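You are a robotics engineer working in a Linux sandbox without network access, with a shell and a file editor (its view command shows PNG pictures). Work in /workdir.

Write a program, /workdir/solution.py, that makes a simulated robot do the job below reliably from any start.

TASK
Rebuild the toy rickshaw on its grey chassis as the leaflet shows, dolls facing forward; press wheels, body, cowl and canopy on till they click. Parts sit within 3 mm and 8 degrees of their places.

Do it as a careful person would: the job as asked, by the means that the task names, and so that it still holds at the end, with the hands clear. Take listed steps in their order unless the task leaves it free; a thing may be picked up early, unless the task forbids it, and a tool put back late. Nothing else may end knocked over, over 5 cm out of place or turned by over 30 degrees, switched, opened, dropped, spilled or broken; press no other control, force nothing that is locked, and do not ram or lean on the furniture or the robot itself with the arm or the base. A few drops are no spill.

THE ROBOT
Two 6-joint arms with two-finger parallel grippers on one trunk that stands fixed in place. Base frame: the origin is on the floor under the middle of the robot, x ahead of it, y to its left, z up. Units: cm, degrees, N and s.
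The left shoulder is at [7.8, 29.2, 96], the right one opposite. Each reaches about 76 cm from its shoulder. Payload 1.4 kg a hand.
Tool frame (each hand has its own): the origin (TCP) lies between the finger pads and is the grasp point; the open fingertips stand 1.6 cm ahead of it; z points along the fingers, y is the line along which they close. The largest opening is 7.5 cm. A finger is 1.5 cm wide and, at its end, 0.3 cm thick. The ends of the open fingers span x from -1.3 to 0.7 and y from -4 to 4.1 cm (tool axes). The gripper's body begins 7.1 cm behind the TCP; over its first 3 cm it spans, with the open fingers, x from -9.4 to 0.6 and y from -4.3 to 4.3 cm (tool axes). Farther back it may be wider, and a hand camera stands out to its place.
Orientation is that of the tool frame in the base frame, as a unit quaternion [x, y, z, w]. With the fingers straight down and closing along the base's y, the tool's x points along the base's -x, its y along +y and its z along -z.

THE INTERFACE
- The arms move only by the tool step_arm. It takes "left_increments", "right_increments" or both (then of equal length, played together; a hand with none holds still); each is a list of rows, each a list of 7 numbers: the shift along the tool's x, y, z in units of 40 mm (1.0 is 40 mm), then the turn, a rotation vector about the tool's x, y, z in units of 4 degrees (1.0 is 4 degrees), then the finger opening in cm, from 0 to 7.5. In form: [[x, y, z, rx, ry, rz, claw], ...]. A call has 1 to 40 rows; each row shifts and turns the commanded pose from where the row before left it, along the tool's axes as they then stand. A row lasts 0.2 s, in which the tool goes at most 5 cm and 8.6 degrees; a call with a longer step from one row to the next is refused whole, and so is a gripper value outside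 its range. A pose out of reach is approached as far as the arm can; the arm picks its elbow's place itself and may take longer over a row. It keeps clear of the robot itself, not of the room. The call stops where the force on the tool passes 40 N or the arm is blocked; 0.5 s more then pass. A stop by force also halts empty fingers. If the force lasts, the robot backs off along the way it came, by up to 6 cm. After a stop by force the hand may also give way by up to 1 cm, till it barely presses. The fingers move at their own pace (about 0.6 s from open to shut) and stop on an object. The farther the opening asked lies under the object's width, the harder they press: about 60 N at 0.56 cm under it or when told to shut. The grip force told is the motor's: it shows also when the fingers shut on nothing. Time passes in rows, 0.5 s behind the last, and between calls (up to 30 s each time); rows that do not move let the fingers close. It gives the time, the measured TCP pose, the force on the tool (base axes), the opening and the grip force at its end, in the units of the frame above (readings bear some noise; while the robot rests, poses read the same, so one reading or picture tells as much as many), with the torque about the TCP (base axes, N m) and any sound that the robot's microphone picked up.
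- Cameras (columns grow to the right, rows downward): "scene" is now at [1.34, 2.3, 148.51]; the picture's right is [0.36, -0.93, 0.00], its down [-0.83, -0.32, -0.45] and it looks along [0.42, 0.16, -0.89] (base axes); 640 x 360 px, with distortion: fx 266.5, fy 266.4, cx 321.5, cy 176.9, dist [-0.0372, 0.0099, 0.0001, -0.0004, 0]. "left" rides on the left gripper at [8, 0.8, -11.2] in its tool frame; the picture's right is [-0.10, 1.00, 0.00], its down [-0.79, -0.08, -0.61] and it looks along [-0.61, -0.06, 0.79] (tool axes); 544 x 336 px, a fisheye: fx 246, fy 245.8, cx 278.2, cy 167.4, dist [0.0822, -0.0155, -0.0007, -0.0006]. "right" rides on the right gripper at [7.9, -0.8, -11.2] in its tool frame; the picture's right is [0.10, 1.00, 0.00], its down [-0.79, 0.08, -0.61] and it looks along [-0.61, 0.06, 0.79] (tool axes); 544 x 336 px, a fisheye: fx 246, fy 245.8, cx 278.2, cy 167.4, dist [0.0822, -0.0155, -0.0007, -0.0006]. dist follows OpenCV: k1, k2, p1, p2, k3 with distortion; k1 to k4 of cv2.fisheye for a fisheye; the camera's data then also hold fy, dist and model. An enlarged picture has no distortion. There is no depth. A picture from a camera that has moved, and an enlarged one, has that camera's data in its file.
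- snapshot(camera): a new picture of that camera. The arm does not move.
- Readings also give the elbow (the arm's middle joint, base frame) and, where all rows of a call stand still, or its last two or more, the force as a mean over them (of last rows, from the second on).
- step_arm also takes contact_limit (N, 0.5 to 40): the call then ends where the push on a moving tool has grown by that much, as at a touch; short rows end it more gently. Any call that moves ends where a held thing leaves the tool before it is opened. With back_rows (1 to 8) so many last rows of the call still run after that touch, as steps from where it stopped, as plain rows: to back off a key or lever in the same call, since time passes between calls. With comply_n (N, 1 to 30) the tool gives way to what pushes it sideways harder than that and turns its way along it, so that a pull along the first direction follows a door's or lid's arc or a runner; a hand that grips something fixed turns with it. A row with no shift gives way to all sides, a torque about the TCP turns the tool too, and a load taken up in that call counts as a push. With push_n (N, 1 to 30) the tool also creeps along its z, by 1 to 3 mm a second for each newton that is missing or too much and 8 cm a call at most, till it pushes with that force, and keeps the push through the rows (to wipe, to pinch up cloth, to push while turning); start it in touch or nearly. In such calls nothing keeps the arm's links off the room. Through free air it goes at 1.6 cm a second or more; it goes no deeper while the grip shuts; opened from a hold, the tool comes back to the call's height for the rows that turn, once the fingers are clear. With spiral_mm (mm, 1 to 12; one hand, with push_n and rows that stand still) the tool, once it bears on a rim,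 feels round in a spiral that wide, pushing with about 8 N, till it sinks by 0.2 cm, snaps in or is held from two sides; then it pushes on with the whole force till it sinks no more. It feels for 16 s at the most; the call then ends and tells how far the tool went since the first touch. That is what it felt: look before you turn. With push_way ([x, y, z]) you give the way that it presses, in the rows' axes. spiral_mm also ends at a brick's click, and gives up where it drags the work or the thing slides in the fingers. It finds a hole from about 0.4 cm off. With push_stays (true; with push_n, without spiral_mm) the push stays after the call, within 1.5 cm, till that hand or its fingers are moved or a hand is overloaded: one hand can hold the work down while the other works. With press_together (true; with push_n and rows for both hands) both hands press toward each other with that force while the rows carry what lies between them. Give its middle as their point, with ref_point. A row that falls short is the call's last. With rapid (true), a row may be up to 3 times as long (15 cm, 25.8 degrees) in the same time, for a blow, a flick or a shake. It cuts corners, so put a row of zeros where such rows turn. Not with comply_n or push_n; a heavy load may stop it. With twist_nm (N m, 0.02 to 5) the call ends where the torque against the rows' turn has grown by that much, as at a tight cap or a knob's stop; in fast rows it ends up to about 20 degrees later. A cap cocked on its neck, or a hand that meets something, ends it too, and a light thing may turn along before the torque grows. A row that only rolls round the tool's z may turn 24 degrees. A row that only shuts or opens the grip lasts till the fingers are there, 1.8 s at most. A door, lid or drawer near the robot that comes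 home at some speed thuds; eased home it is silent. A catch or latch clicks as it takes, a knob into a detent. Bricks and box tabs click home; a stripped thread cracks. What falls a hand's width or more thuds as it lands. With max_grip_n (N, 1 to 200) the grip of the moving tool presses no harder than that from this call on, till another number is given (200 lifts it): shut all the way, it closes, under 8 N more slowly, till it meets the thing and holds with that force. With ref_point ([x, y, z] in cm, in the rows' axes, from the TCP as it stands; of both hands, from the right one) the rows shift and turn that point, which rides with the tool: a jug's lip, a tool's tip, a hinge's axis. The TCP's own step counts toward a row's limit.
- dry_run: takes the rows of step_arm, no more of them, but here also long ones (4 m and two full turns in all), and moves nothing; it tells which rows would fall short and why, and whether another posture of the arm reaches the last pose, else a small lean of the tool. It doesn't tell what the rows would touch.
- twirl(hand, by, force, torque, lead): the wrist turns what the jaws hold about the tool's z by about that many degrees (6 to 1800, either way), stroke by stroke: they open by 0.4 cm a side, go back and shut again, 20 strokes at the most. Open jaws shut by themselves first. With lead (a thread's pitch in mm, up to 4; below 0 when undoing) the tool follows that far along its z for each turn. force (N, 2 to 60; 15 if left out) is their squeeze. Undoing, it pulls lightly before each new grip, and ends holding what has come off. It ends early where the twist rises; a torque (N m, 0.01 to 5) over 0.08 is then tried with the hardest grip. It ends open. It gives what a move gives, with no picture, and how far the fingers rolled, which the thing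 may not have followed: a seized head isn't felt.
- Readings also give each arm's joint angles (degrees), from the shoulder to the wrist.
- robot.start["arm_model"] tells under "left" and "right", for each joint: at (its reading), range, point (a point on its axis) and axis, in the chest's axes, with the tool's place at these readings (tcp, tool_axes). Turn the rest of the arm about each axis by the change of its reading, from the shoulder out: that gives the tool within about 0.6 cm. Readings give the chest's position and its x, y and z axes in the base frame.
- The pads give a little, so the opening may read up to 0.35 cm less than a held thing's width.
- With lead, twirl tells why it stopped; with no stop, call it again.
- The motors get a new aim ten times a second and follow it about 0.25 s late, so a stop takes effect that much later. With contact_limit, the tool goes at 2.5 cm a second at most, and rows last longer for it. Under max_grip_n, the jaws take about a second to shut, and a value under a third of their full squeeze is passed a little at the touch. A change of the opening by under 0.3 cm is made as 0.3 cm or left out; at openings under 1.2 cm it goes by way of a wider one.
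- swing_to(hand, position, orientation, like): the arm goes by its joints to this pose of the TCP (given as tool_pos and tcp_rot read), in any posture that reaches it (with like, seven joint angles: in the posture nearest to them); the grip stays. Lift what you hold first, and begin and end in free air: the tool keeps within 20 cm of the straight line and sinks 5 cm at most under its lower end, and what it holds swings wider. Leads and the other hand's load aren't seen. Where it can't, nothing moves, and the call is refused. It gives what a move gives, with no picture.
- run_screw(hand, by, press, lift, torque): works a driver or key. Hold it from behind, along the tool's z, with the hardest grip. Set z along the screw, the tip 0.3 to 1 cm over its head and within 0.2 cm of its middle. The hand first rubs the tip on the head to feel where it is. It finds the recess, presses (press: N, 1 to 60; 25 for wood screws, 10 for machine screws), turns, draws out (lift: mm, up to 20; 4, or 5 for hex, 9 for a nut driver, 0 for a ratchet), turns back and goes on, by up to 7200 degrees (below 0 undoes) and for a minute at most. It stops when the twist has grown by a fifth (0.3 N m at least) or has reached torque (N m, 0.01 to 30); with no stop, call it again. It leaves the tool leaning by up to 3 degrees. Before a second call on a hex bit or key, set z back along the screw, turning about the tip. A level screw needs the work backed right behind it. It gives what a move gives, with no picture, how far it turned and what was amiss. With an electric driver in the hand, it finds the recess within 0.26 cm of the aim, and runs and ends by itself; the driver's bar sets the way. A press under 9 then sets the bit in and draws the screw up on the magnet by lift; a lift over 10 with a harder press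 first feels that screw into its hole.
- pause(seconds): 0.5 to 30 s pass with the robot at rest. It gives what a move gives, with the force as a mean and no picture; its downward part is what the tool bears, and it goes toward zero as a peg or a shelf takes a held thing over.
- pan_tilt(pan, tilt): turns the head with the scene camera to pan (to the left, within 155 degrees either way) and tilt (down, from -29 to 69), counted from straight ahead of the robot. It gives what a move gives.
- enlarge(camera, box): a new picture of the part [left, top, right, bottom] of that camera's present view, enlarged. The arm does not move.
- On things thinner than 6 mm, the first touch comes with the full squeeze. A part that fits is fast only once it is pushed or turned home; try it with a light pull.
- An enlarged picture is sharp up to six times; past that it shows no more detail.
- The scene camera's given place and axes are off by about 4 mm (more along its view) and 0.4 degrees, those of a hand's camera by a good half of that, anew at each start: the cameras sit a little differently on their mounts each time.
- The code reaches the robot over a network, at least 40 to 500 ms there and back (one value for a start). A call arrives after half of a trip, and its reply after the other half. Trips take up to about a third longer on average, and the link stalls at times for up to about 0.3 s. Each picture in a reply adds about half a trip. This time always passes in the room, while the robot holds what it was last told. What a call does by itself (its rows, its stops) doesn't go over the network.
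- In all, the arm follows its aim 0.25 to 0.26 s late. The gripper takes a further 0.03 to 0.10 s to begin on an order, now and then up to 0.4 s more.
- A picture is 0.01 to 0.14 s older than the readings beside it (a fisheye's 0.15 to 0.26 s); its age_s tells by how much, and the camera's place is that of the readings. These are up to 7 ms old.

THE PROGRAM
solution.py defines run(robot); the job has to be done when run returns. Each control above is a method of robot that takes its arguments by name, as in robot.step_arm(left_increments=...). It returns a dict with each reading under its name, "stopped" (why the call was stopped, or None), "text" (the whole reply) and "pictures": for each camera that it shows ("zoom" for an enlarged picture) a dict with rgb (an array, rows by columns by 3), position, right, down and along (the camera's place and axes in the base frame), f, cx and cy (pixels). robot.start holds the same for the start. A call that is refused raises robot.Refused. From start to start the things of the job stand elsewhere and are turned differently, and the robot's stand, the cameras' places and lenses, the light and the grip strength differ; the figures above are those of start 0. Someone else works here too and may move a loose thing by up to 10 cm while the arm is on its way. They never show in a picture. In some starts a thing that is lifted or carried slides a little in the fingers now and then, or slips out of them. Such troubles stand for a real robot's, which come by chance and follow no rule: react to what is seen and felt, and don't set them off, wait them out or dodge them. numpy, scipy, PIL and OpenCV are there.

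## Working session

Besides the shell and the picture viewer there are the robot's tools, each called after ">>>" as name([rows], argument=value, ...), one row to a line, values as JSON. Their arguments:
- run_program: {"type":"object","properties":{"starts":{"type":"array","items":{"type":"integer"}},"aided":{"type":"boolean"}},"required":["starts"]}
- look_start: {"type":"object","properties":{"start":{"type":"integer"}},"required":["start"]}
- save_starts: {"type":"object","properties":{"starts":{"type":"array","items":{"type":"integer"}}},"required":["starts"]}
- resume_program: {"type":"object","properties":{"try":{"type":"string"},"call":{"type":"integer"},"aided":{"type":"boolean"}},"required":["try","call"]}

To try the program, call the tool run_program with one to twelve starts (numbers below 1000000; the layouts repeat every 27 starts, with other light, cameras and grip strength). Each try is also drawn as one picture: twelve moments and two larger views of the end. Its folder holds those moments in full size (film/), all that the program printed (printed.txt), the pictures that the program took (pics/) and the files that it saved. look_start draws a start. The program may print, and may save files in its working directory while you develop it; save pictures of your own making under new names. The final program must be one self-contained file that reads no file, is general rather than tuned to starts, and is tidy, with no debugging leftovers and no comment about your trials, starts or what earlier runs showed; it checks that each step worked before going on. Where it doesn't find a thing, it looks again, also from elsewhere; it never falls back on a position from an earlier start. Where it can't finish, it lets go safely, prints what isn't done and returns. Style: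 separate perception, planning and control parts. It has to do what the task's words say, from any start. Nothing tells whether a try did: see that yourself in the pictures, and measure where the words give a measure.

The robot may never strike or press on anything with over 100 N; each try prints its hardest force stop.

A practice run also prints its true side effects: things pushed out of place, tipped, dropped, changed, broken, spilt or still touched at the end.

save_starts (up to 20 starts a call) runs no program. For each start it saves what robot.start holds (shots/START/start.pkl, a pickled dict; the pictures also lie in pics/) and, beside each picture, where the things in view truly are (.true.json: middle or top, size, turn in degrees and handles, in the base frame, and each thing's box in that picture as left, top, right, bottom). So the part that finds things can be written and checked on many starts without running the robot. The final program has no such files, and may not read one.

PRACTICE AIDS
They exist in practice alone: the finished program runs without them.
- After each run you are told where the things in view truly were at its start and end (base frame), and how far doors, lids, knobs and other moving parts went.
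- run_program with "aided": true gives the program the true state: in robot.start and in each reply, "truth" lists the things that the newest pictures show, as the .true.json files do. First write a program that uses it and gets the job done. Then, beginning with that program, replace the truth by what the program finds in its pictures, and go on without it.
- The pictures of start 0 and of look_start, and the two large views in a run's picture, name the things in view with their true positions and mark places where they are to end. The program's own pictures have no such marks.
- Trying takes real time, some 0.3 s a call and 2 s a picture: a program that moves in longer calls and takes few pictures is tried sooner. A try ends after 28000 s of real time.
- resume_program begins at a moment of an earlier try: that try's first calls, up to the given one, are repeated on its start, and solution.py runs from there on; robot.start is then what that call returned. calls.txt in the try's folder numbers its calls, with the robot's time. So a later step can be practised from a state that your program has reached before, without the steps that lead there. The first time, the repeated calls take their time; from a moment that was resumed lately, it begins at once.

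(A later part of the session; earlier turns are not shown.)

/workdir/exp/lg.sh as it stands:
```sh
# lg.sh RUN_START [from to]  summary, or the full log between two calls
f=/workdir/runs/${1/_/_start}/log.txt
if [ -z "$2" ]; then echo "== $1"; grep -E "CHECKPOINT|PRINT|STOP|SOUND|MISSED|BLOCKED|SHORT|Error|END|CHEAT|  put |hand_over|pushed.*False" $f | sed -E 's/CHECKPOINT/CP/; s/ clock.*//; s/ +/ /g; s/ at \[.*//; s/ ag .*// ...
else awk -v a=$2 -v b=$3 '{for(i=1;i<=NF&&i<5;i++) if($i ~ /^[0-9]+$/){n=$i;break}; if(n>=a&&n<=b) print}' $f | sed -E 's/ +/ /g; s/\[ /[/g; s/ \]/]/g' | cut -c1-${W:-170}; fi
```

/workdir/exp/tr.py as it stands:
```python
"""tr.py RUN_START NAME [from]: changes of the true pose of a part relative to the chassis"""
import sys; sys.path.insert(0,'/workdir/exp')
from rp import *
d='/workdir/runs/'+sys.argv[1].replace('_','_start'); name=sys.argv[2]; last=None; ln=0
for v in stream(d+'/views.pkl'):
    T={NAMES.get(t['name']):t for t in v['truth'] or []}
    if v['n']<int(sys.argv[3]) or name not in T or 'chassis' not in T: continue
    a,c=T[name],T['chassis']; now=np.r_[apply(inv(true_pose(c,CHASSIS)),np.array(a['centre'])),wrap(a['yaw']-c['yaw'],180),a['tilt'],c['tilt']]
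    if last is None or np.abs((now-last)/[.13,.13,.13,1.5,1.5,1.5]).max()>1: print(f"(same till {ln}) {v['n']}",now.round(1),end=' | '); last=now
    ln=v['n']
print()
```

View /tmp/a.png

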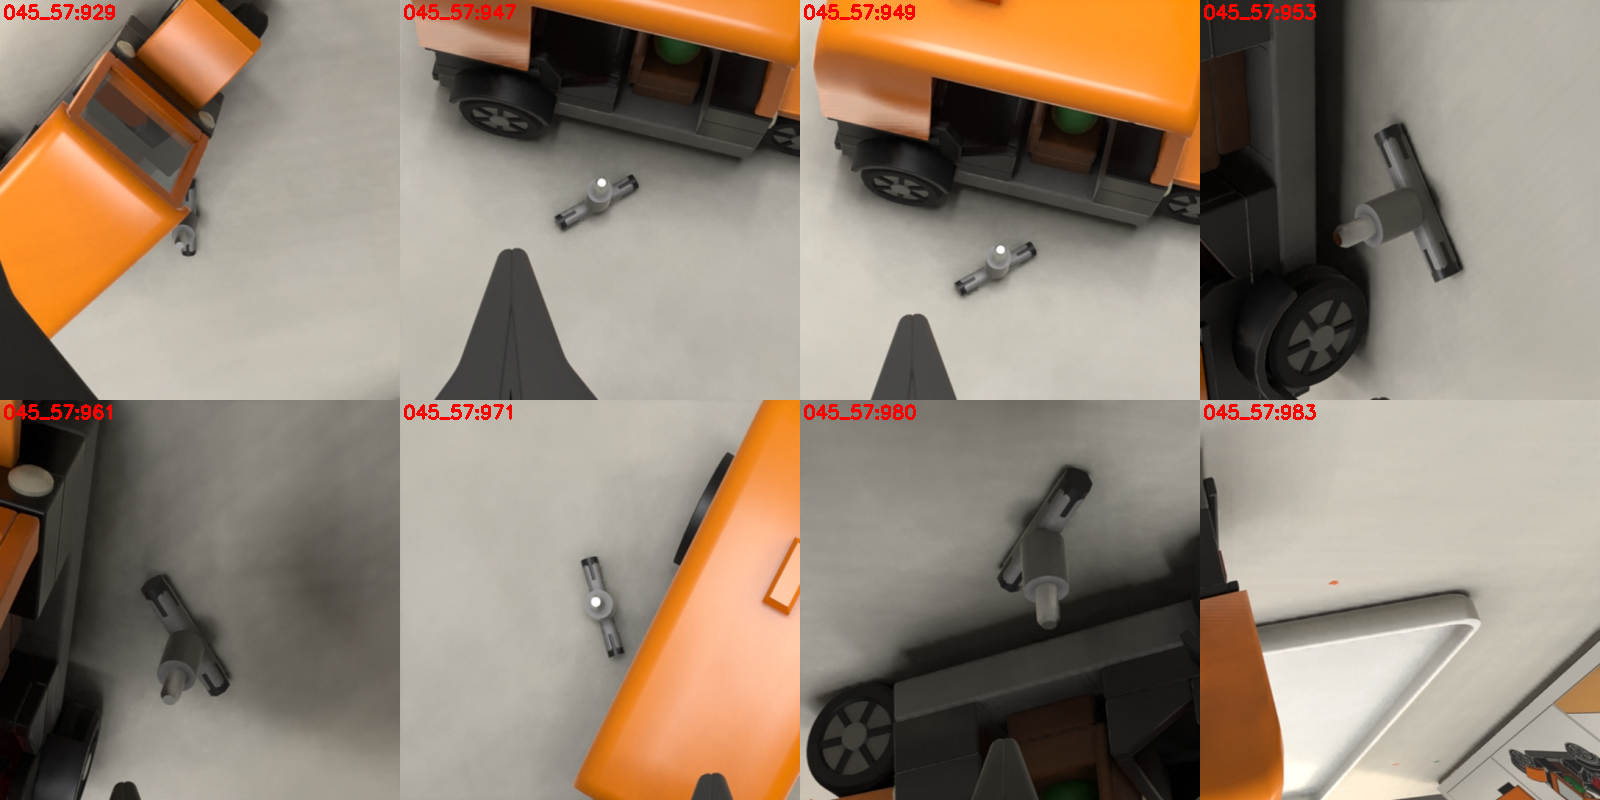

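```bash
cd /workdir; cat src/scout.py src/eyes.py
```

```text
import functools
import numpy as np
from scipy.ndimage import gaussian_filter
from geo import *
from spot import *
from steps import *


class Finder:
    """Goes through one overview of a hand: checks the known things in it and seeks the lost ones."""

    def __init__(self, eyes, hand, point):
        self.rig, self.eyes, self.hand = eyes.rig, eyes, hand
        self.view = Overview(hand.picture(point, 0.62 * norm(point - hand.camera.pose[:3, 3])), *self.expected())

    def expected(self, but=()):
        """The table, and the things whose places are well known, as the camera should see them."""
        seen = inv(self.hand.camera.pose)
        return seen @ self.rig.table.pose, [(thing.shape, seen @ thing.pose) for thing in self.rig.scenery if thing not in but
                                            and self.vagueness(thing) < 0.6 + thing.shape.reach / 20]

    def vagueness(self, thing):
        return np.sqrt(np.linalg.eigvalsh(self.rig.belief.doubt(self.hand.camera, thing)[:3, :3])[-1])

    def go_through(self):
        loose = sorted((thing for thing in self.rig.things if not thing.holder and thing.shape.lines is None),
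                       key=lambda thing: -thing.shape.reach)
        traced = self.trace(LEAFLET, np.arange(-40, 41, 4), 0.32), self.trace(TRAY, np.arange(0, 180, 5), 0.32)
        for thing in loose:
            if thing.found and thing.parent is self.rig.table:
                self.check(thing)
        for index, thing in enumerate(loose):
            if not thing.found and all(other.found for other in loose[:index] if other.shape is thing.shape):
                self.seek(thing)
        if not traced[1]:
            self.trace(TRAY, np.arange(0, 180, 5), 0.32)
        self.view.update(*self.expected())

    def trace(self, shape, headings, least):
        """Finds the leaflet or the trays; tells whether one was seen."""
        rig, camera, left = self.rig, self.hand.camera, [thing for thing in self.rig.things if thing.shape is shape]
        self.view.update(*self.expected(left))
        taken, traces = [], self.view.traces(shape, headings)
        for (merit, t), (next_best, _) in zip(traces, traces[1:]):
            if merit + 0.6 * (merit - next_best) < least or not left or any(norm((t - other)[:3, 3]) < 22 for other in taken):
                continue
            taken.append(t)
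            thing = min(left, key=lambda thing: norm((thing.pose - camera.pose @ t)[:3, 3]) if thing.found else 22)
            left.remove(thing)
            t = shape.nearest_alike(t, inv(camera.pose) @ thing.pose)
            noise = np.sqrt(0.5 / merit) * np.array([(0.3, 0.3, 0.5), (1.5, 1.5, 1)])
            if thing.found and rig.belief.surprise(camera, thing, t, *noise) < 5:
                rig.belief.tell(camera, thing, t, *noise)
            elif not thing.found or merit > 1.2 * least:
                self.enter(thing, t, spread(*noise))
                settle(rig, thing)
        return bool(taken)

    def enter(self, thing, t, covariance):
        thing.place(self.hand.camera, t, covariance)
        thing.attach(self.rig.table)
        thing.found = True

    def is_near(self, thing, points):
        """Which points on the table may be where a thing was last seen."""
        return norm((points - apply(thing.local, thing.shape.middle))[:, :2]) < 1.5 + 3 * self.vagueness(thing)

    def twins(self, thing):
        return [other for other in self.rig.things if other.shape is thing.shape and other is not thing and other.found
                and not other.holder]

    def check(self, thing):
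        """Measures a thing that is in sight. If it is not clearly where it should be, it is recognised anew."""
        camera, belief = self.hand.camera, self.rig.belief
        self.view.update(*self.expected(thing.members))
        if not self.in_sight(thing.shape, inv(camera.pose) @ thing.pose, 0.8):
            return
        picture = self.vagueness(thing) < 0.6 and self.hand.picture(thing.middle, thing.shape.reach + 2)
        clear = thing.sure and picture and self.eyes.fit(picture, self.hand, thing).agreement > 0.85
        fit = not clear and (picture or not self.twins(thing)) and self.recognise(thing, functools.partial(self.is_near, thing))
        if fit:
            fit.pose = thing.shape.nearest_alike(fit.pose, inv(camera.pose) @ thing.pose)
            if belief.surprise(camera, thing, fit.pose, 0.4, (4, 4, 90 if thing.shape.round else 4)) < 4:
                thing.sure |= fit.sure
            elif fit.sure or not thing.sure or fit.merit > 0.72 and self.eyes.fit(fit.picture, self.hand, thing).agreement < fit.agreement - 0.1:
                return self.take_in(thing, fit)
            else:
                fit = None
        if picture:
            doubted = not (thing.sure or fit) and self.eyes.fit(picture, self.hand, thing).agreement < 0.75
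            thing.found = not doubted and self.eyes.take_in(picture, self.hand, thing) is not False
        elif fit:
            thing.loosen(spread(0, (0, 0, 90 * thing.shape.round)))
            belief.absorb(camera, thing, fit)

    def seek(self, thing):
        def likely(points):
            taken = [self.is_near(twin, points) for twin in self.twins(thing)]
            return (distances_out(self.rig, points).min(0) < 70) & (points[:, 0] > 15) & ~np.any(taken, 0)

        self.view.update(*self.expected())
        fit = self.recognise(thing, likely)
        if fit:
            self.take_in(thing, fit)

    def take_in(self, thing, fit):
        self.enter(thing, fit.pose, spread(2, 20))
        self.rig.belief.absorb(self.hand.camera, thing, fit)
        thing.sure = fit.sure
        settle(self.rig, thing)

    def in_sight(self, shape, t, share):
        points, lens = apply(t, shape.skin[:, :3]), self.hand.lens
        return np.mean(self.view.shows(points) & lens.inside(lens.pixels(points))) > share

    def recognise(self, thing, likely):
        """Enlarges the places that look most like a thing with all that sits on it; gives the fit that proves it there."""
        shape = functools.reduce(lambda whole, part: whole.joined(part.shape, inv(thing.pose) @ part.pose), thing.members[1:], thing.shape)
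        view, camera, fits = self.view, self.hand.camera, []
        places = [view.guesses(shape, ray) for ray in view.spots(shape, likely, 8)]
        places = [guesses for guesses in places if guesses[0][0] > 0.27 and self.in_sight(shape, guesses[0][1], 0.6)]
        for guesses in sorted(places, key=lambda guesses: -guesses[0][0])[:3]:
            picture = self.hand.picture(apply(camera.pose @ guesses[0][1], shape.middle), shape.reach + 2)
            fits.append(view.proof(picture, shape, guesses, self.rig.belief.doubt(camera, self.rig.table)))
            if fits[-1] and fits[-1].merit > 0.78:
                break
        return max(filter(None, fits), key=lambda fit: fit.merit, default=None)


def settle(rig, thing):
    """Takes in that a thing lies flat on the table or in a tray, if it looks so."""
    trays = [tray for tray in rig.things if tray.shape is TRAY and tray.found]
    beyond = min((np.max(np.abs(apply(inv(tray.pose) @ thing.pose, thing.shape.corners)[:, :2]) - TRAY.high[:2], 1) for tray in trays),
                 key=np.min, default=np.ones(1))
    if thing.shape.lines is not None or beyond.min() > 0 and len(trays) == 2:
        height, cm, degrees = 0, 0.03, 0.5
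    elif beyond.max() < 0:
        height, cm, degrees = TRAY_FLOOR, 0.03, 0.5
    else:
        height, cm, degrees = TRAY_FLOOR / 2 + 0.4 * (beyond.min() < 0), 0.35, 3
    foot, steadiness = max(((thing.free_spin() @ inv(rest), steadiness) for rest, steadiness in thing.shape.rests),
                           key=lambda entry: (thing.local @ entry[0])[2, 2])
    now, degrees = thing.local @ foot, max(degrees, 4 * (5 < steadiness < 10))
    flat = shift(*now[:2, 3], height) @ turn("z", heading(now[:3, 0]))
    if thing.shape.lines is not None or rig.belief.surprise(rig.table, thing, flat, (30, 30, 0.15 + cm), (1 + degrees, 1 + degrees, 90), foot) < 3.5:
        rig.belief.tell(rig.table, thing, flat, (30, 30, cm), (degrees, degrees, 90), foot)


class Scout:
    """Chooses where the hands look, till everything is found."""

    def __init__(self, rig, eyes, worker):
        self.rig, self.eyes, self.worker = rig, eyes, worker
        for name, shape in (("leaflet", LEAFLET), ("tray", TRAY), ("tray", TRAY), ("block", BLOCK)):
            Thing(rig, name, shape)
        self.looks = []

    @property
    def lost(self):
        return [thing for thing in self.rig.things if not thing.found and thing.shape is not BLOCK]

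    def survey(self):
        """Finds the things and the table's extent. Both hands look at the middle, so that they agree on it."""
        rig = self.rig
        self.search()
        found = [thing for thing in rig.things if thing.found and thing.shape is not LEAFLET]
        if not found:
            raise Trouble("nothing is found on the table")
        brinks = []
        for hand in rig.hands:
            points = np.vstack([apply(thing.local, thing.shape.corners) for thing in found])
            finder = self.look(hand, np.r_[(points.min(0) + points.max(0))[:2] / 2 - (4, 0), rig.level], lambda sights: 12 * (1 + sights[:, 2]))
            brinks.append(finder and Overview(hand.picture(), *finder.expected()).brink(points))
        rig.ground, rig.fences = bounds(rig, points, [brink for brink in brinks if brink is not None])
        self.search()

    def search(self, thorough=False):
        """Looks where lost things are likeliest, from ever other sides; if thorough, at the whole table."""
        rig, unseen = self.rig, np.ones(GROUND.shape[:2])
        for tray in rig.things:
            if tray.shape is TRAY and any(thing.parent and norm(thing.middle - tray.middle) < 17 for thing in self.lost):
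                tray.found = False
        sought = set(self.lost)
        for count in range(10):
            wanted = [thing for thing in self.lost if thing.shape.pinches or count < 5]
            if not wanted and not (thorough and np.mean(unseen[rig.ground > 0]) > 0.25 and count < 5):
                self.confirm()
                wanted = [thing for thing in self.lost if thing.shape.pinches]
                if not wanted:
                    break
            ground = np.dstack([GROUND, np.full(unseen.shape, rig.level + 1)])
            screens = self.screens()
            odds = unseen * lying_odds(rig, wanted, ground, screens)
            point = ground[np.unravel_index(gaussian_filter(odds, 7, mode="constant").argmax(), odds.shape)]
            nearby = odds * np.exp(-(norm(ground - point) / 12) ** 2) * np.random.default_rng(0).uniform(size=odds.shape)
            spots = ground.reshape(-1, 3)[np.argsort(-nearby, None)[:24]]
            for hand in self.hands_for(point):
                finder = self.look(hand, point, lambda sights: 12 * (1 + sights[:, 2]) + 8 * hidden(spots, sights, screens))
                if finder:
                    unseen[finder.view.shows(apply(inv(hand.camera.pose), ground), 25)] *= 0.05
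                    break
            unseen[norm(ground - point) < 10] *= 0.7
            sought.update(self.lost)
        for thing in sought:
            if thing.found:
                settle(rig, thing)
            for part in thing.members[1:] if not thing.found else ():
                part.found = False

    def confirm(self):
        """Looks from near and from the side at the things that might lie otherwise than they seemed to."""
        for thing in [thing for thing in self.rig.things if thing.shape.pinches] * 2:
            if thing.found and not thing.sure:
                points, screens = apply(thing.pose, thing.shape.skin[::8, :3]), self.screens(thing)
                lengthwise = thing.pose[:3, np.argmax(thing.shape.high - thing.shape.low)]
                any(self.look(hand, thing.middle, lambda sights: 12 * (sights[:, 2] + 0.6) ** 2 + 2 * (sights @ lengthwise) ** 2
                              + 10 * hidden(points, sights, screens), thing.shape.reach + np.array([20, 25, 31]))
                    for hand in self.hands_for(thing.middle))
        for thing in self.rig.things:
            thing.sure = True

    def screens(self, but=None):
        return [(thing.shape, thing.pose) for thing in self.rig.scenery if isinstance(thing, Thing) and not thing.holder and thing is not but]

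    def hands_for(self, point):
        return sorted(self.rig.hands, key=lambda hand: norm((point - hand.chain.base)[:2]) + 25 * bool(hand.load))

    def look(self, hand, point, wish, distances=(44, 38, 50, 30)):
        """Looks at a point from a new side and goes through what is seen; gives None if the hand can't get there."""
        self.get_ready(hand, point)
        if not self.worker.view(hand, point, lambda sights: wish(sights) + self.staleness(point, sights), distances):
            return None
        self.looks.append((point, unit(point - hand.camera.pose[:3, 3])))
        finder = Finder(self.eyes, hand, point)
        finder.go_through()
        return finder

    def get_ready(self, hand, point):
        """Clears the room over a point for a hand, and shuts its fingers so that they hide less."""
        column = np.array([(*point[:2], point[2] + height, 12) for height in (10, 25, 40)])
        for each in self.rig.hands:
            self.worker.rise(each)
        if gap_between(Room(hand).mate, column) < 4:
            self.worker.make_way(self.rig.other(hand), column)
        hand.claw = 0

    def staleness(self, point, sights):
        """What it costs to look at a point as it has been looked at lately."""
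        return sum(3 * np.exp(-(norm(point - earlier) / 10) ** 2 - (angle_to(sights, sight) / 22) ** 2) for earlier, sight in self.looks[-8:])

    def peer(self, hand, thing):
        """Brings a hand to a new and open sight of a thing from near; tells whether it could."""
        points, screens = apply(thing.pose, thing.shape.skin[::8, :3]), self.screens(thing)
        self.worker.rise(hand)
        if not self.worker.view(hand, thing.middle, lambda sights: 6 * (sights[:, 2] + 0.5) ** 2 + 10 * hidden(points, sights, screens)
                                + self.staleness(thing.middle, sights)):
            return False
        self.looks.append((thing.middle, unit(thing.middle - hand.camera.pose[:3, 3])))
        return True

    def face(self, doll):
        """Finds which way a doll faces: from its sides, and best from its front."""
        merits, spins, hand, screens = 0, turn("z", np.arange(0, 360, 4)), self.hands_for(doll.middle)[0], self.screens(doll)
        self.get_ready(hand, doll.middle)
        for count in range(3):
            head = apply(doll.pose, HEAD)
            if not self.worker.view(hand, head, lambda sights: 12 * (sights[:, 2] + 0.45) ** 2 + 12 * hidden(head[None], sights, screens)
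                                    + 3 * count * (sights @ doll.pose[:3, 0]) + self.staleness(head, sights)):
                continue
            self.looks.append((head, unit(head - hand.camera.pose[:3, 3])))
            picture = hand.picture(doll.middle, 4)
            doll.loosen(spread(0, (0, 0, 15)))
            if not self.eyes.take_in(picture, hand, doll):
                doll.found = False
                raise Trouble(f"the {doll.name} is not where it was")
            merits += facing(picture, doll.shape, inv(hand.camera.pose) @ doll.pose @ spins, self.eyes.others(hand, doll))
            doll.reframe(spins[merits.argmax()])
            merits = np.roll(merits, -merits.argmax())
            doll.loosen(spread(0, (0, 0, 5)))
            self.eyes.take_in(picture, hand, doll)
            if count and self.looks[-1][1] @ doll.pose[:3, 0] < -0.4:
                break
import numpy as np
from geo import *
from rig import *
from plan import *


class Eyes:
    """Measures things in the hands' pictures and tells the belief."""

    def __init__(self, rig):
        self.rig = rig

    def others(self, hand, thing):
        view = inv(hand.camera.pose)
        return [(other.shape, view @ other.pose) for other in self.rig.scenery if other is not thing]

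    def fit(self, picture, hand, thing, extra=0, start=None, move=np.eye(4)):
        lever = adjoint(inv(move))
        doubt = lever @ self.rig.belief.doubt(hand.camera, thing) @ lever.T + FIT_NOISE + extra
        problem = picture, thing.shape, inv(hand.camera.pose) @ thing.pose @ move, doubt, self.others(hand, thing)
        return best_fit(*problem) if start is None else Fit(*problem, start, 0.06)

    def take_in(self, picture, hand, thing):
        """Fits a thing where it is believed to be; one that is free to shift, also a little beside that.
        Tells whether it was seen there; None if it should be hidden."""
        fit = first = self.fit(picture, hand, thing)
        if fit.extent < 1.5:
            return None
        free = isinstance(thing, Thing) and not isinstance(thing.parent, Thing)
        leeway, least = (0.25, 4), 0.55
        for wider in ((0.25, 4), (0.9, 12)) if free else ():
            if fit.agreement < 0.85:
                second = self.fit(picture, hand, thing, self.shifts(hand, thing, *wider)[2])
                if second.extent > 0.7 * first.extent and second.agreement > fit.agreement + 0.1 + 0.7 / second.extent:
                    fit, leeway, least = second, wider, 0.68
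        if fit.agreement < least or fit.extent < 1.5:
            return False
        if free and (fit is not first or fit.surprise > 3.5):
            fit = self.allow_for(fit, hand, thing, leeway)
        self.rig.belief.absorb(hand.camera, thing, fit)
        return True

    @staticmethod
    def shifts(hand, thing, cm, degrees):
        """The covariances of a slide of the thing and of a sway of the hand, and what both do to the view."""
        slide, sway = thing.play(cm, degrees), spread(cm / 3, degrees / 6) * (thing.holder is not hand)
        lever = adjoint(inv(thing.pose) @ hand.tool.pose)
        return slide, sway, slide + lever @ sway @ lever.T

    def allow_for(self, fit, hand, thing, leeway):
        """Loosens the belief just enough to explain a fit, and fits anew from there."""
        slide, sway, both = self.shifts(hand, thing, *leeway)
        doubt = self.rig.belief.doubt(hand.camera, thing) + FIT_NOISE
        share = next((s for s in 0.5 ** np.arange(7, 0, -1) if fit.twist @ np.linalg.solve(doubt + s * both, fit.twist) < 8), 1)
        thing.loosen(share * slide)
        hand.tool.loosen(share * sway)
        return self.fit(fit.picture, hand, thing, start=fit.pose)

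    def verify(self, views, thing, play):
        """Tests in pictures of both hands whether a thing has kept its place, or lies clearly better within some play.
        Tells whether it was seen; None if too little of it shows."""
        near = [self.fit(picture, hand, thing) for hand, picture in views]
        weights = [fit.extent * (fit.extent > 1.5) for fit in near]
        if sum(weights) < 4:
            return None
        stays = np.average([fit.agreement for fit in near], weights=weights)
        if stays < 0.85:
            wide = [self.fit(picture, hand, thing, play) for hand, picture in views]
            if np.average([fit.agreement * (fit.extent > 0.7 * weight) for fit, weight in zip(wide, weights)], weights=weights) > max(stays + 0.12, 0.62):
                thing.loosen(play)
            elif stays < 0.5:
                return False
        for index in np.argsort(weights)[::-1]:
            self.take_in(views[index][1], views[index][0], thing)
        return True

    def rate(self, picture, hand, shape, t):
        """How much of the outline of a shape at a pose a picture shows, and how much it should."""
        outline = Outline(picture, shape, inv(hand.camera.pose) @ t, self.others(hand, None))
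        return outline.weight.sum() * np.array([outline.search(4).agreement(), 1]) if len(outline) > 5 else np.zeros(2)

    def find_moved(self, views, thing, moves, play):
        """Seeks a thing that has made one of some moves, within some play; tells whether it was found."""
        trials = [[self.fit(picture, hand, thing, play, move=move) for hand, picture in views] for move in moves]
        extents, agreements = np.transpose([[(fit.extent, fit.agreement) for fit in fits] for fits in trials])
        extents, agreed = extents.sum(0) + 0.1, (extents * agreements).sum(0)
        best = np.argmax((agreed - len(views)) / extents)
        if agreed[best] < 0.68 * extents[best] or extents[best] < 3 * len(views):
            return False
        thing.reframe(moves[best])
        thing.loosen(play)
        for (hand, _), fit in zip(views, trials[best]):
            self.rig.belief.absorb(hand.camera, thing, fit)
        return True

    def find_swung(self, picture, thing):
        """Seeks a held thing that has swung about the line between the pads; tells whether it was found."""
        pivot = inv(thing.local) @ shift(z=1)
        return self.find_moved([(thing.holder, picture)], thing, pivot @ turn("y", np.arange(-90, 91, 10)) @ inv(pivot), thing.play(0.3, 6))

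    def measure(self, hand, things, point=None, radius=None):
        """Takes an enlarged picture about the first thing, or a point, and tells which things were seen in it."""
        point = things[0].middle if point is None else point
        picture = hand.picture(point, radius or things[0].shape.reach + 1.5)
        return [self.take_in(picture, hand, thing) for thing in things]

    def know_fingers(self, hand):
        """Finds how the camera sits on the hand."""
        return self.measure(hand, [hand.tool], apply(hand.tool.pose, (0, 0, -0.5)), 6.5)[0]
```

```bash
cd /workdir; for s in 12 13 14 15 16; do L=330 W=64 bash exp/lg.sh 045_$s | sed -E 's/ \| SOUND [0-9]+ snap//; s/CP (mount_the_|mount_|stand_the_)?//; s/ call / /' | grep -vE "^[a-z_0-9]+ [0-9]+$" | grep -v "X again" ; done; sed -n 172,184p src/shapes.py
```

```text
== 045_12

look_around 0 | see 85 l block MISSED
wheel_1 94 | put 102 chassis left w 5.0
wheel_3 212 | put 212 chassis right w 5.0
chassis_on_its_wheels 325 | put 325 chassis right w 5.0
driver 553 | put 571 driver right w 1.76 | see 597 l seat MISSED
passenger 616 | see 641 l bench MISSED | see 647 l bench MISSED
canopy 751 | see 759 r block MISSED |!! 799  the canopy does not sink into its place
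suitcase 857 | put 865 suitcase right w 2.56 | see 923 l handlebar MISSED | see 924 r handlebar MISSED
straighten_the_handlebar 928 | see 944 l handlebar MISSED | see 969 r handlebar MISSED
straighten_the_handlebar 974 | see 991 r handlebar MISSED | see 995 l handlebar MISSED
straighten_the_handlebar 995 |!! 1021 The rickshaw is built. |END 1021 1390.1 311

== 045_13

look_around 0 | see 92 l block MISSED
wheel_3 210 | put 210 chassis right w 4.99 | pushed 274 False | see 287 r wheel MISSED
wheel_4 303 | STOP 342 stopped in row 1 (right hand): the arm was blocked; th
chassis_on_its_wheels 349 | put 349 chassis right w 5.02
body 361 | BLOCKED 393 left [-0.14 0.14 -0.12 -0.25 -0.13 0.14] [-0.3 1. 4 | BLOCKED 407 left [-0.04 0.18 -0.14 -0.53 -0.72 0.26] [-1.6 0.9  | BLOCKED 423 left [-0.06 0.12 -0.12 -0.8 0.08 0.16] [-1.2 1.4 1. | BLOCKED 438 left [-0.09 0.16 -0.11 -0.7 -0.09 -0.11] [0.2 1.5 1
bench 539 | STOP 566 stopped in row 2 (left hand): the force on the tool ch | BLOCKED 567 left [-0.03 0.05 -1.49 -0.01 0.5 0.11] [ 2.8 -2. -0
driver 628 | put 645 driver right w 1.75
canopy 743 | put 752 canopy right w 5.71 | see 768 r block MISSED |!! 779  the right hand has no free way
suitcase 968 | see 1020 l handlebar MISSED | see 1023 l handlebar MISSED
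straighten_the_handlebar 1080 |!! 1109 The rickshaw is built. |END 1109 1445.5 279

== 045_14

wheel_1 120 | see 136 l wheel MISSED |!! 136  the wheel is not where it was
wheel_3 249 | put 249 chassis right w 4.99 | see 291 r wheel MISSED | pushed 309 False
chassis_on_its_wheels 389 | put 389 chassis right w 5.0
handlebar 579 | put 590 handlebar right w 0.58 | pushed 647 False | see 650 l handlebar MISSED | pushed 667 False | pushed 695 False | see 698 l handlebar MISSED | see 701 l handlebar MISSED | see 707 l handlebar MISSED | pushed 729 False | see 732 l handlebar MISSED | see 735 l handlebar MISSED | pushed 756 Fa
driver 789 | see 798 r block MISSED | put 805 driver right w 1.76
canopy 1017 | see 1025 r block MISSED
suitcase 1098 | SHORT 1109 out of reach, approached as far as the arm can: row  | STOP 1109 stopped in row 25 (right hand): the arm was blocked;  | see 1112 l bench MISSED
straighten_the_handlebar 1157 | see 1197 r handlebar MISSED | see 1200 r handlebar MISSED | see 1203 r handlebar MISSED
straighten_the_handlebar 1209 |!! 1209  the handlebar can't be reached
straighten_the_handlebar 1209 |!! 1209  the handlebar can't be reached
straighten_the_handlebar 1209 |!! 1209  the handlebar can't be reached |!! 1211 Not done: straighten the handlebar |END 1211 1549.5 311

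== 045_15

wheel_1 95 | BLOCKED 103 left [ 0.1 -0.04 -0.09 0.02 0.4 0.12] [-1.5 0.6 2.9 | put 106 chassis left w 4.99 | pushed 158 False
wheel_3 234 | hand_over 234 chassis left w 5.0 | put 249 chassis left w 5.01
chassis_on_its_wheels 353 | hand_over 353 chassis left w 5.0 | put 368 chassis left w 5.01
cowl 426 | put 436 cowl left w 2.39
bench 524 | STOP 550 stopped in row 2 (left hand): the force on the tool ch | BLOCKED 551 left [-0.73 0.05 -1.22 0.04 -0.32 -0.35] [-1.2 -0.6
handlebar 578 | see 580 r block MISSED
driver 625 | put 645 driver right w 1.77
canopy 860 | see 866 r block MISSED |!! 930  the canopy does not sink into its place
canopy 930 |!! 974  the canopy does not sink into its place
canopy 974 | see 988 l chassis MISSED |!! 1037  the passenger does not sit right
passenger 1037 | put 1045 canopy left w 5.7
suitcase 1161 | see 1216 l handlebar MISSED | see 1217 r handlebar MISSED
straighten_the_handlebar 1221 | see 1260 r handlebar MISSED | see 1263 r handlebar MISSED
straighten_the_handlebar 1269 |!! 1269  the handlebar can't be reached
straighten_the_handlebar 1269 |!! 1269  the handlebar can't be reached
straighten_the_handlebar 1269 |!! 1269  the handlebar can't be reached |!! 1271 Not done: straighten the handlebar |END 1271 2210.1 334

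== 045_16

wheel_3 200 | put 200 chassis right w 4.99 | pushed 263 False
chassis_on_its_wheels 351 | put 351 chassis right w 4.99
bench 491 | STOP 514 stopped in row 2 (left hand): the force on the tool ch | BLOCKED 515 left [ 0.06 0.09 -1.27 0.59 -0.46 0.16] [ 1.4 -0.5 
driver 585 | put 599 driver right w 1.74
passenger 646 | see 675 l bench MISSED
canopy 790 | see 815 r bench MISSED
suitcase 865 | see 882 l driver MISSED | see 882 l bench MISSED | see 882 l handlebar MISSED | see 904 l driver MISSED
straighten_the_handlebar 928 | see 969 r handlebar MISSED | see 972 r handlebar MISSED | see 975 r handlebar MISSED | see 981 l handlebar MISSED
straighten_the_handlebar 981 | see 984 l handlebar MISSED | see 985 r handlebar MISSED | see 987 l handlebar MISSED | see 988 r handlebar MISSED
straighten_the_handlebar 992 |!! 992  the handlebar can't be reached
straighten_the_handlebar 992 |!! 992  the handlebar can't be reached |!! 994 Not done: straighten the handlebar |END 994 1371.9 299

        return np.degrees(np.arctan2(-ConvexHull(feet, qhull_options="QJ").equations[:, 2].max(), height)) if len(feet) > 2 else 0.0

    def rests(self):
        """The poses in which it can lie over the origin on the plane z = 0, each with its steadiness."""
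        downs = [-UP, UP, (1, 0, 0), (-1, 0, 0)] if self.round else [-UP, *ConvexHull(self.corners).equations[:, :3]]
        found = []
        for steadiness, down in sorted(((self.steadiness(down), down) for down in map(unit, downs)), key=lambda e: -e[0]):
            lying = self.round and down[2] == 0
            if (steadiness > 2.5 or lying) and all(angle_to(down, -t[2, :3]) > 12 for t, _ in found):
                t = pose(axes=frame_along(-down, (0, 1, 0) if abs(down[1]) < 0.8 else UP).T)
                found.append((shift(*-apply(t, self.middle)[:2], (self.corners @ down).max()) @ t, max(steadiness, 8 * lying)))
        return found
```

```bash
cd /workdir; W=210 bash exp/lg.sh 045_14 592 792 | grep -vE "chassis|COMPARE" | cut -c1-130 | awk 'NR<=62' ; python exp/tr.py 045_14 handlebar 600 | cut -c1-1500
```

```text
 PAUSE 593
 see 594 r handlebar ag 0.76 0.85 0.88 ext 10 sur 0.3 [0.01 -0. -0.01 0.14 -0.04 -0.13]
 grip 602 right 1.58 -> 1.57 0.1 [0. -1.9 -0.1]
 PAUSE 604
 see 605 r handlebar ag 0.86 ext 12 sur 1.1 [-0.01 -0.09 -0.07 1.03 -0.28 1.49]
 take 605 handlebar right w 3.4 at [0.2 0. 1.2] z [-0.71 0. -0.71] x [-0.71 0. 0.71] 
 see 607 r handlebar ag 0.66 0.88 0.88 ext 9 sur 2.7 [0.04 -0.23 -0.06 -9.53 0.69 -11.2]
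 see 609 r handlebar ag 0.87 ext 9 sur 0.9 [-0.07 0.05 -0.09 0.24 -0.14 -0.49]
 grip 614 right 0 -> 3.31 54.3 [-0.2 0. 1.1]
 see 616 r handlebar ag 0.93 ext 7 sur 0.6 [0. 0.01 0.01 -0.23 0.25 -0.63]
 view 618 left True [45.66 26.32 91.28]
 see 619 r handlebar ag 0.92 ext 7 sur 0.2 [-0. 0. 0.02 0.01 0.13 -0.06]
 see 620 l seat ag 0.88 ext 8 sur 1.2 [-0.06 0.09 -0.07 0.07 -0.04 -0.12]
 see 620 l bench ag 0.92 ext 9 sur 0.7 [0.01 0.01 0.01 0.14 -0.02 -0.03]
 see 622 r handlebar ag 0.93 ext 7 sur 0.1 [0. 0. 0.02 0.03 0.02 -0.01]
 see 623 l handlebar ag 0.68 0.65 0.73 ext 4 sur 1.0 [-0.07 0.04 -0.01 0.02 0.08 -0.]
 see 625 r handlebar ag 0.91 ext 7 sur 0.1 [0. 0. 0. 0.04 -0. -0.01]
 see 626 l handlebar ag 0.64 0.75 0.77 ext 4 sur 1.4 [-0.05 0.03 -0.02 0.01 0.21 -0.02]
 push 629 handlebar off [0.01 -0.01 1.09 -0.22 0.11 0.06]
 630 [-0.03 -0.06 1.07 -0.03 0.26 0.07] F [0.28 0.5 -0.4]
 631 [-0. -0.02 0.96 0.04 0.18 -0.42] F [0.97 -0.88 0.88]
 632 [-0.06 0.01 0.95 0.24 0.56 -0.12] F [0.6 -0.59 2.59]
 633 [-0.11 0. 0.93 -0.2 0.86 -0.17] F [0.59 -1.33 3.18]
 634 [-0.15 -0. 0.88 -0.33 1.1 -0.06] F [3.19 0.2 4.27]
 635 [-0.09 -0.01 0.82 -0.08 0.76 -0.1] F [0.77 0.69 3.1]
 636 [-0.08 -0.07 0.79 -0.29 0.68 0.31] F [2.4 0.48 5.78]
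 637 [-0.07 -0.08 0.74 -0.01 0.51 0.07] F [1.12 1.37 6.3]
 638 [-0.12 -0.04 0.73 -0.08 0.75 -0.08] F [2.75 -0.37 7.17]
 639 [-0.12 -0.09 0.73 -0.06 0.59 -0.03] F [2.7 -1. 6.46]
 640 [-0.26 -0.09 0.7 -0.61 0.93 -0.09] F [2.91 -0.55 8.27]
 641 [-0.3 -0.06 0.67 -0.35 0.98 -0.47] F [1.13 0.63 7.6]
 642 [-0.27 -0.11 0.66 -0.09 0.85 -0.1] F [1.73 0.37 8.59]
 643 [-0.28 -0.11 0.64 -0.47 0.96 -0.15] F [1.41 -0.68 11.28]
 644 [-0.27 -0.1 0.54 -0.57 0.95 -0.16] F [0.21 -0.82 11.99]
 645 [-0.29 -0.06 0.5 -0.56 1.17 0.17] F [2.17 0.74 13.19]
 646 [-0.34 -0.09 0.7 -0.76 1.77 -0.16] F [0.15 -1.5 7.18]
 647 [-0.4 -0.07 0.96 -0.43 2.39 -0.33] F [0.64 -1.18 0.88]
 pushed 647 False
 see 649 r handlebar ag 0.91 ext 7 sur 0.8 [0. -0. 0. 0.07 -0.32 0.31]
 see 650 l handlebar MISSED ag 0.50 0.59 0.59 ext 4 sur 0.3 [0. 0. 0. -0. -0. -0.]
 see 652 r handlebar ag 0.93 ext 7 sur 0.5 [0.01 -0. 0. 0.03 -0.35 0.13]
 see 653 l handlebar ag 0.56 0.68 0.67 ext 4 sur 0.3 [0.01 0. -0. 0.05 -0.34 -0.02]
 push 657 handlebar off [0.1 0.05 1.24 -0.15 0.14 0.16]
 658 [0.06 -0.06 1.17 -0.3 0.23 0.12] F [0.43 1.87 1.01]
 659 [0.08 -0.11 1.06 -0.13 -0. 0.17] F [-0.52 1.52 -0.08]
 660 [0.05 -0.07 0.93 -0.03 0.01 0.14] F [-0.42 1.21 1.52]
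 661 [-0.08 -0. 0.91 -0.22 0.56 -0.58] F [1.43 1.29 2.5]
 662 [-0.1 -0.06 0.9 -0.36 0.75 -0.19] F [2.68 0.57 4.38]
 663 [-0.13 -0.04 0.87 -0.38 0.89 -0.27] F [2.94 0.34 3.67]
 664 [-0.13 -0.02 0.84 -0.23 0.92 -0.3] F [0.31 2.41 4.82]
 665 [-0.06 -0.12 0.77 0.08 0.38 0.2] F [0.62 2.8 4.82]
 666 [-0.12 -0.05 0.76 -0.08 0.79 0.01] F [-0.36 1.89 6.52]
 667 [-0.24 -0.17 1.11 -0.38 1.36 -0.08] F [1.03 2.34 1.01]
 pushed 667 False
 see 669 r handlebar ag 0.89 ext 7 sur 0.5 [0.01 -0. -0. 0.07 -0.43 0.18]
 see 670 l handlebar ag 0.62 0.71 0.70 ext 4 sur 0.6 [0.02 0. -0.01 0.07 -0.97 -0.03]
 see 672 r handlebar ag 0.87 ext 7 sur 0.3 [0. 0. 0. 0.05 -0.16 0.07]
 see 673 l handlebar ag 0.71 0.73 0.73 ext 4 sur 0.6 [-0.01 0.01 0.01 -0.01 -0.4 0.01]
 push 677 handlebar off [0.08 0.16 1.1 0.16 0.04 0.07]
 678 [0.07 0.15 0.96 0.21 0.06 0.09] F [0.85 0.33 0.29]
 679 [-0.04 0.12 0.98 -0.11 0.67 -0.12] F [2.07 0.51 3.78]
 680 [-0.05 0.16 0.91 -0.16 0.68 -0.3] F [1.25 1.56 2.1]
(same till 0) 605 [ 14.8  -9.3  -0.5 -34.   90.    0. ] | (same till 609) 616 [ 14.7  -9.1   1.8 -33.   90.    0. ] | (same till 616) 619 [10.2  0.5  8.1 -2.  10.   0. ] | (same till 620) 622 [10.2  0.6  6.8 -2.  10.   0. ] | (same till 623) 625 [10.9  0.2  5.7 -2.   9.   0. ] | (same till 626) 649 [11.5  0.3  5.7 -2.  11.   0. ] | (same till 650) 652 [11.2  0.1  5.7 -2.  10.   0. ] | (same till 653) 669 [11.2  0.1  6.  -2.   9.   0. ] | (same till 670) 672 [11.1  0.2  5.5 -2.   9.   0. ] | (same till 673) 697 [11.6  0.3  5.8 -1.  11.   0. ] | (same till 698) 700 [11.4  0.1  5.7 -2.  10.   0. ] | (same till 701) 706 [11.2  0.1  5.5 -2.   9.   0. ] | (same till 707) 731 [11.7  0.4  5.7 -2.  11.   0. ] | (same till 732) 734 [11.4  0.1  5.8 -2.  10.   0. ] | (same till 759) 762 [11.2  0.1  5.5 -3.  10.   0. ] | (same till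 763) 788 [11.1  0.   4.4 -2.   0.   0. ] | (same till 1144) 1146 [11.1  0.   4.4  3.   0.   0. ] | (same till 1147) 1149 [11.1  0.   4.4  9.   0.   0. ] | (same till 1150) 1152 [11.1  0.   4.4 16.   0.   0. ] | (same till 1170) 1172 [11.1  0.   4.4 11.   0.   0. ] | (same till 1173) 1175 [11.1  0.   4.4  2.   0.   0. ] | (same till 1176) 1179 [11.1  0.   4.4  0.   0.   0. ] | (same till 1195) 1197 [ 11.1   0.    4.4 -22.    0.    0. ] | (same till 1198) 1200 [ 11.1   0.    4.4 -31.    0.    0. ] | (same till 1201) 1203 [ 11.1   0.    4.4 -40.    0.    0. ] | 
```

```bash
cd /workdir; W=200 bash exp/lg.sh 045_15 905 1040 | grep -E "CANOPY|PRINT|SEATS|verify|grip|take" | cut -c1-190; W=240 bash exp/lg.sh 045_13 560 570| grep -E "STOP|BLOCK|bench"; W=200 bash exp/lg.sh 045_13 362 470 | grep -E "STOP|BLOCK|push|take|SOUND"
```

```text
 grip 907 left 6.91 -> 6.9 0.2 [0.8 0.8 0.]
 CANOPY 909 [-0.24 -0.07 0.3 5.83 -0.26 -0.48] sea [-0.2 -0.1 -0.] y0 ben y0 han y-1 dri y0 pas y3 can [-0.2 -0.6 0.2] y-1 t6
 CANOPY 914 [-0.24 -0.01 0.31 10.2 -2.17 -0.31] sea y1 ben y0 han y0 dri y0 pas y4 can [-0.4 -0.8 0.2] y0 t11
 CANOPY 919 [-0.23 -0.06 0.34 9.44 -2.18 -0.3] sea [-0.2 -0.1 -0.] y0 ben y0 han y-1 dri y0 pas y4 can [-0.4 -0.9 0.2] y-1 t11
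 CANOPY 924 [-0.23 0.05 0.35 9.87 -2.06 -0.57] sea y1 ben y0 han y0 dri y0 pas y4 can [-0.4 -0.9 0.2] y0 t11
 CANOPY 929 [-0.23 0.05 0.38 9.16 -1.98 -0.59] sea y0 ben y0 han y-1 dri y0 pas y3 can [-0.4 -0.9 0.2] y-1 t11
PRINT 930 Trying to mount the canopy: the canopy does not sink into its place
 take 930 canopy left w 5.65 at [-3.38 0. 2.64] z [-0.31 0. -0.95] x [0.95 0. -0.31] 
 grip 936 left 0 -> 5.61 55.3 [1. -0.7 3.5]
 CANOPY 945 [-0.31 -0.02 3.88 0.3 -1.96 0.19] sea y1 ben [0. -0.2 -0.] y0 han y0 dri y1 pas y4 can [-0.2 -0.5 3.8] y1
 CANOPY 949 [-0.39 0.01 2.65 0.18 0.25 -0.02] sea y1 ben [0. -0.2 -0.] y0 han y0 dri y1 pas y4 can [-0.2 -0.4 2.6] y1 t2
 CANOPY 955 [-0.4 0.06 0.88 0.19 0.45 0.2] sea y1 ben [0. -0.2 -0.] y0 han y0 dri y1 pas y4 can [-0.2 -0.3 0.8] y1 t3
 CANOPY 960 [-0.11 0.01 0.6 0.06 -0.17 -0.17] sea y1 ben [0. -0.2 -0.] y0 han y0 dri y1 pas y4 can [-0. -0.4 0.5] y1 t2
 grip 961 left 6.93 -> 6.92 0.0 [-0.4 -0.2 0.5]
 CANOPY 963 [-0.1 0.05 0.45 1.87 1.5 -0.09] sea y1 ben y0 han y0 dri y1 pas y4 can [0. -0.5 0.3] y1 t3
 CANOPY 968 [-0.08 0.13 0.42 1.98 1.63 -0.88] sea y1 ben y0 han y0 dri y1 pas y4 can [-0. -0.4 0.3] y0 t3
 CANOPY 973 [-0.05 0.27 0.25 0.1 -0.63 -0.86] sea y1 ben y0 han y0 dri y1 pas y4 can y0
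PRINT 974 Trying to mount the canopy: the canopy does not sink into its place
 take 986 canopy left w 5.65 at [-3.38 0. 2.64] z [-0.31 0. -0.95] x [0.95 0. -0.31] 
 grip 996 left 0 -> 5.61 55.5 [-0.7 -0.3 -0.9]
 CANOPY 1005 [-0.36 -0.02 4.01 -0.05 -1.39 0.39] sea y1 ben y0 han y0 dri y1 pas y4 can [-0.2 -0.3 3.9] y1
 CANOPY 1008 [-0.2 -0.05 2.46 0.09 -0.13 0.03] sea y1 ben y0 han y0 dri y1 pas y4 can [-0. -0.4 2.4] y0 t2
 CANOPY 1015 [-0.27 -0.07 0.87 0.06 0.12 -0.] sea y1 ben y0 han y0 dri y1 pas y4 can [-0.1 -0.4 0.8] y0 t3
 CANOPY 1021 [-0.12 0.02 0.61 0.05 -0.15 -0.22] sea y1 ben y0 han y0 dri y1 pas y4 can [-0. -0.3 0.5] y0 t2
 grip 1022 left 6.91 -> 6.9 0.0 [-1.1 -0.2 -0.8]
 CANOPY 1024 [-0.05 -0. 0.41 2.03 1.42 -0.03] sea y1 ben y0 han y0 dri y1 pas y4 can [-0. -0.4 0.3] y0 t3
 CANOPY 1029 [-0.04 0.03 0.39 1.54 1.73 -0.73] sea y1 ben y0 han y0 dri y1 pas y4 can [0.1 -0.3 0.3] y0 t3
 CANOPY 1034 [-0.04 0.21 0.22 0.29 -0.47 -0.96] sea y1 ben y0 han y0 dri y1 pas y4 can y0
 verify 1037 handlebar True 0.00/0 0.92/6 0.92/6 0.00/0
 verify 1037 driver True 0.00/0 0.95/16 0.95/16 0.00/0
 verify 1037 passenger None 0.00/0 0.00/0
 SEATS 1037 sea 0.05/1 ben 0.02/0 han 0.06/1 dri 0.03/1 pas 0.02/6 can 0.28/1 TRUE sea y1 ben y0 han y0 dri y1 pas y4 can y0
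PRINT 1037 Trying to mount the canopy: the passenger does not sit right
 take 1037 canopy left w 5.65 at [-3.38 0. 2.64] z [-0.31 0. -0.95] x [0.95 0. -0.31] 
 see 560 l bench ag 1.00 ext 14 sur 0.9 [0.01 -0. -0.01 -0. 0.46 0.]
 see 561 r bench ag 0.95 ext 12 sur 2.2 [-0.04 0. 0.02 -0.02 -0.08 0.01]
 STOP 566 stopped in row 2 (left hand): the force on the tool changed by as much as was asked; the commanded pose now lies on the row's line, as far along as th
 BLOCKED 567 left [-0.03 0.05 -1.49 -0.01 0.5 0.11] [2.8 -2. -0.3]
 see 569 l bench ag 1.00 ext 14 sur 0.4 [-0. -0. -0.01 -0.03 0.41 -0.]
 see 570 r bench ag 0.95 ext 12 sur 0.6 [0. -0. 0.02 -0.11 -0.27 0.01]
 BLOCKED 393 left [-0.14 0.14 -0.12 -0.25 -0.13 0.14] [-0.3 1. 4.3]
 BLOCKED 407 left [-0.04 0.18 -0.14 -0.53 -0.72 0.26] [-1.6 0.9 1.2]
 BLOCKED 423 left [-0.06 0.12 -0.12 -0.8 0.08 0.16] [-1.2 1.4 1.3]
 BLOCKED 438 left [-0.09 0.16 -0.11 -0.7 -0.09 -0.11] [0.2 1.5 1.7]
 push 453 body off [-0.01 -0.07 0.89 -0.29 0.06 0.01]
 SOUND 464 snap
 pushed 465 True
 take 468 cowl right w 5.0 at [-0.22 0. 0.69] z [-0.16 0. -0.99] x [0.99 0. -0.16] 
```

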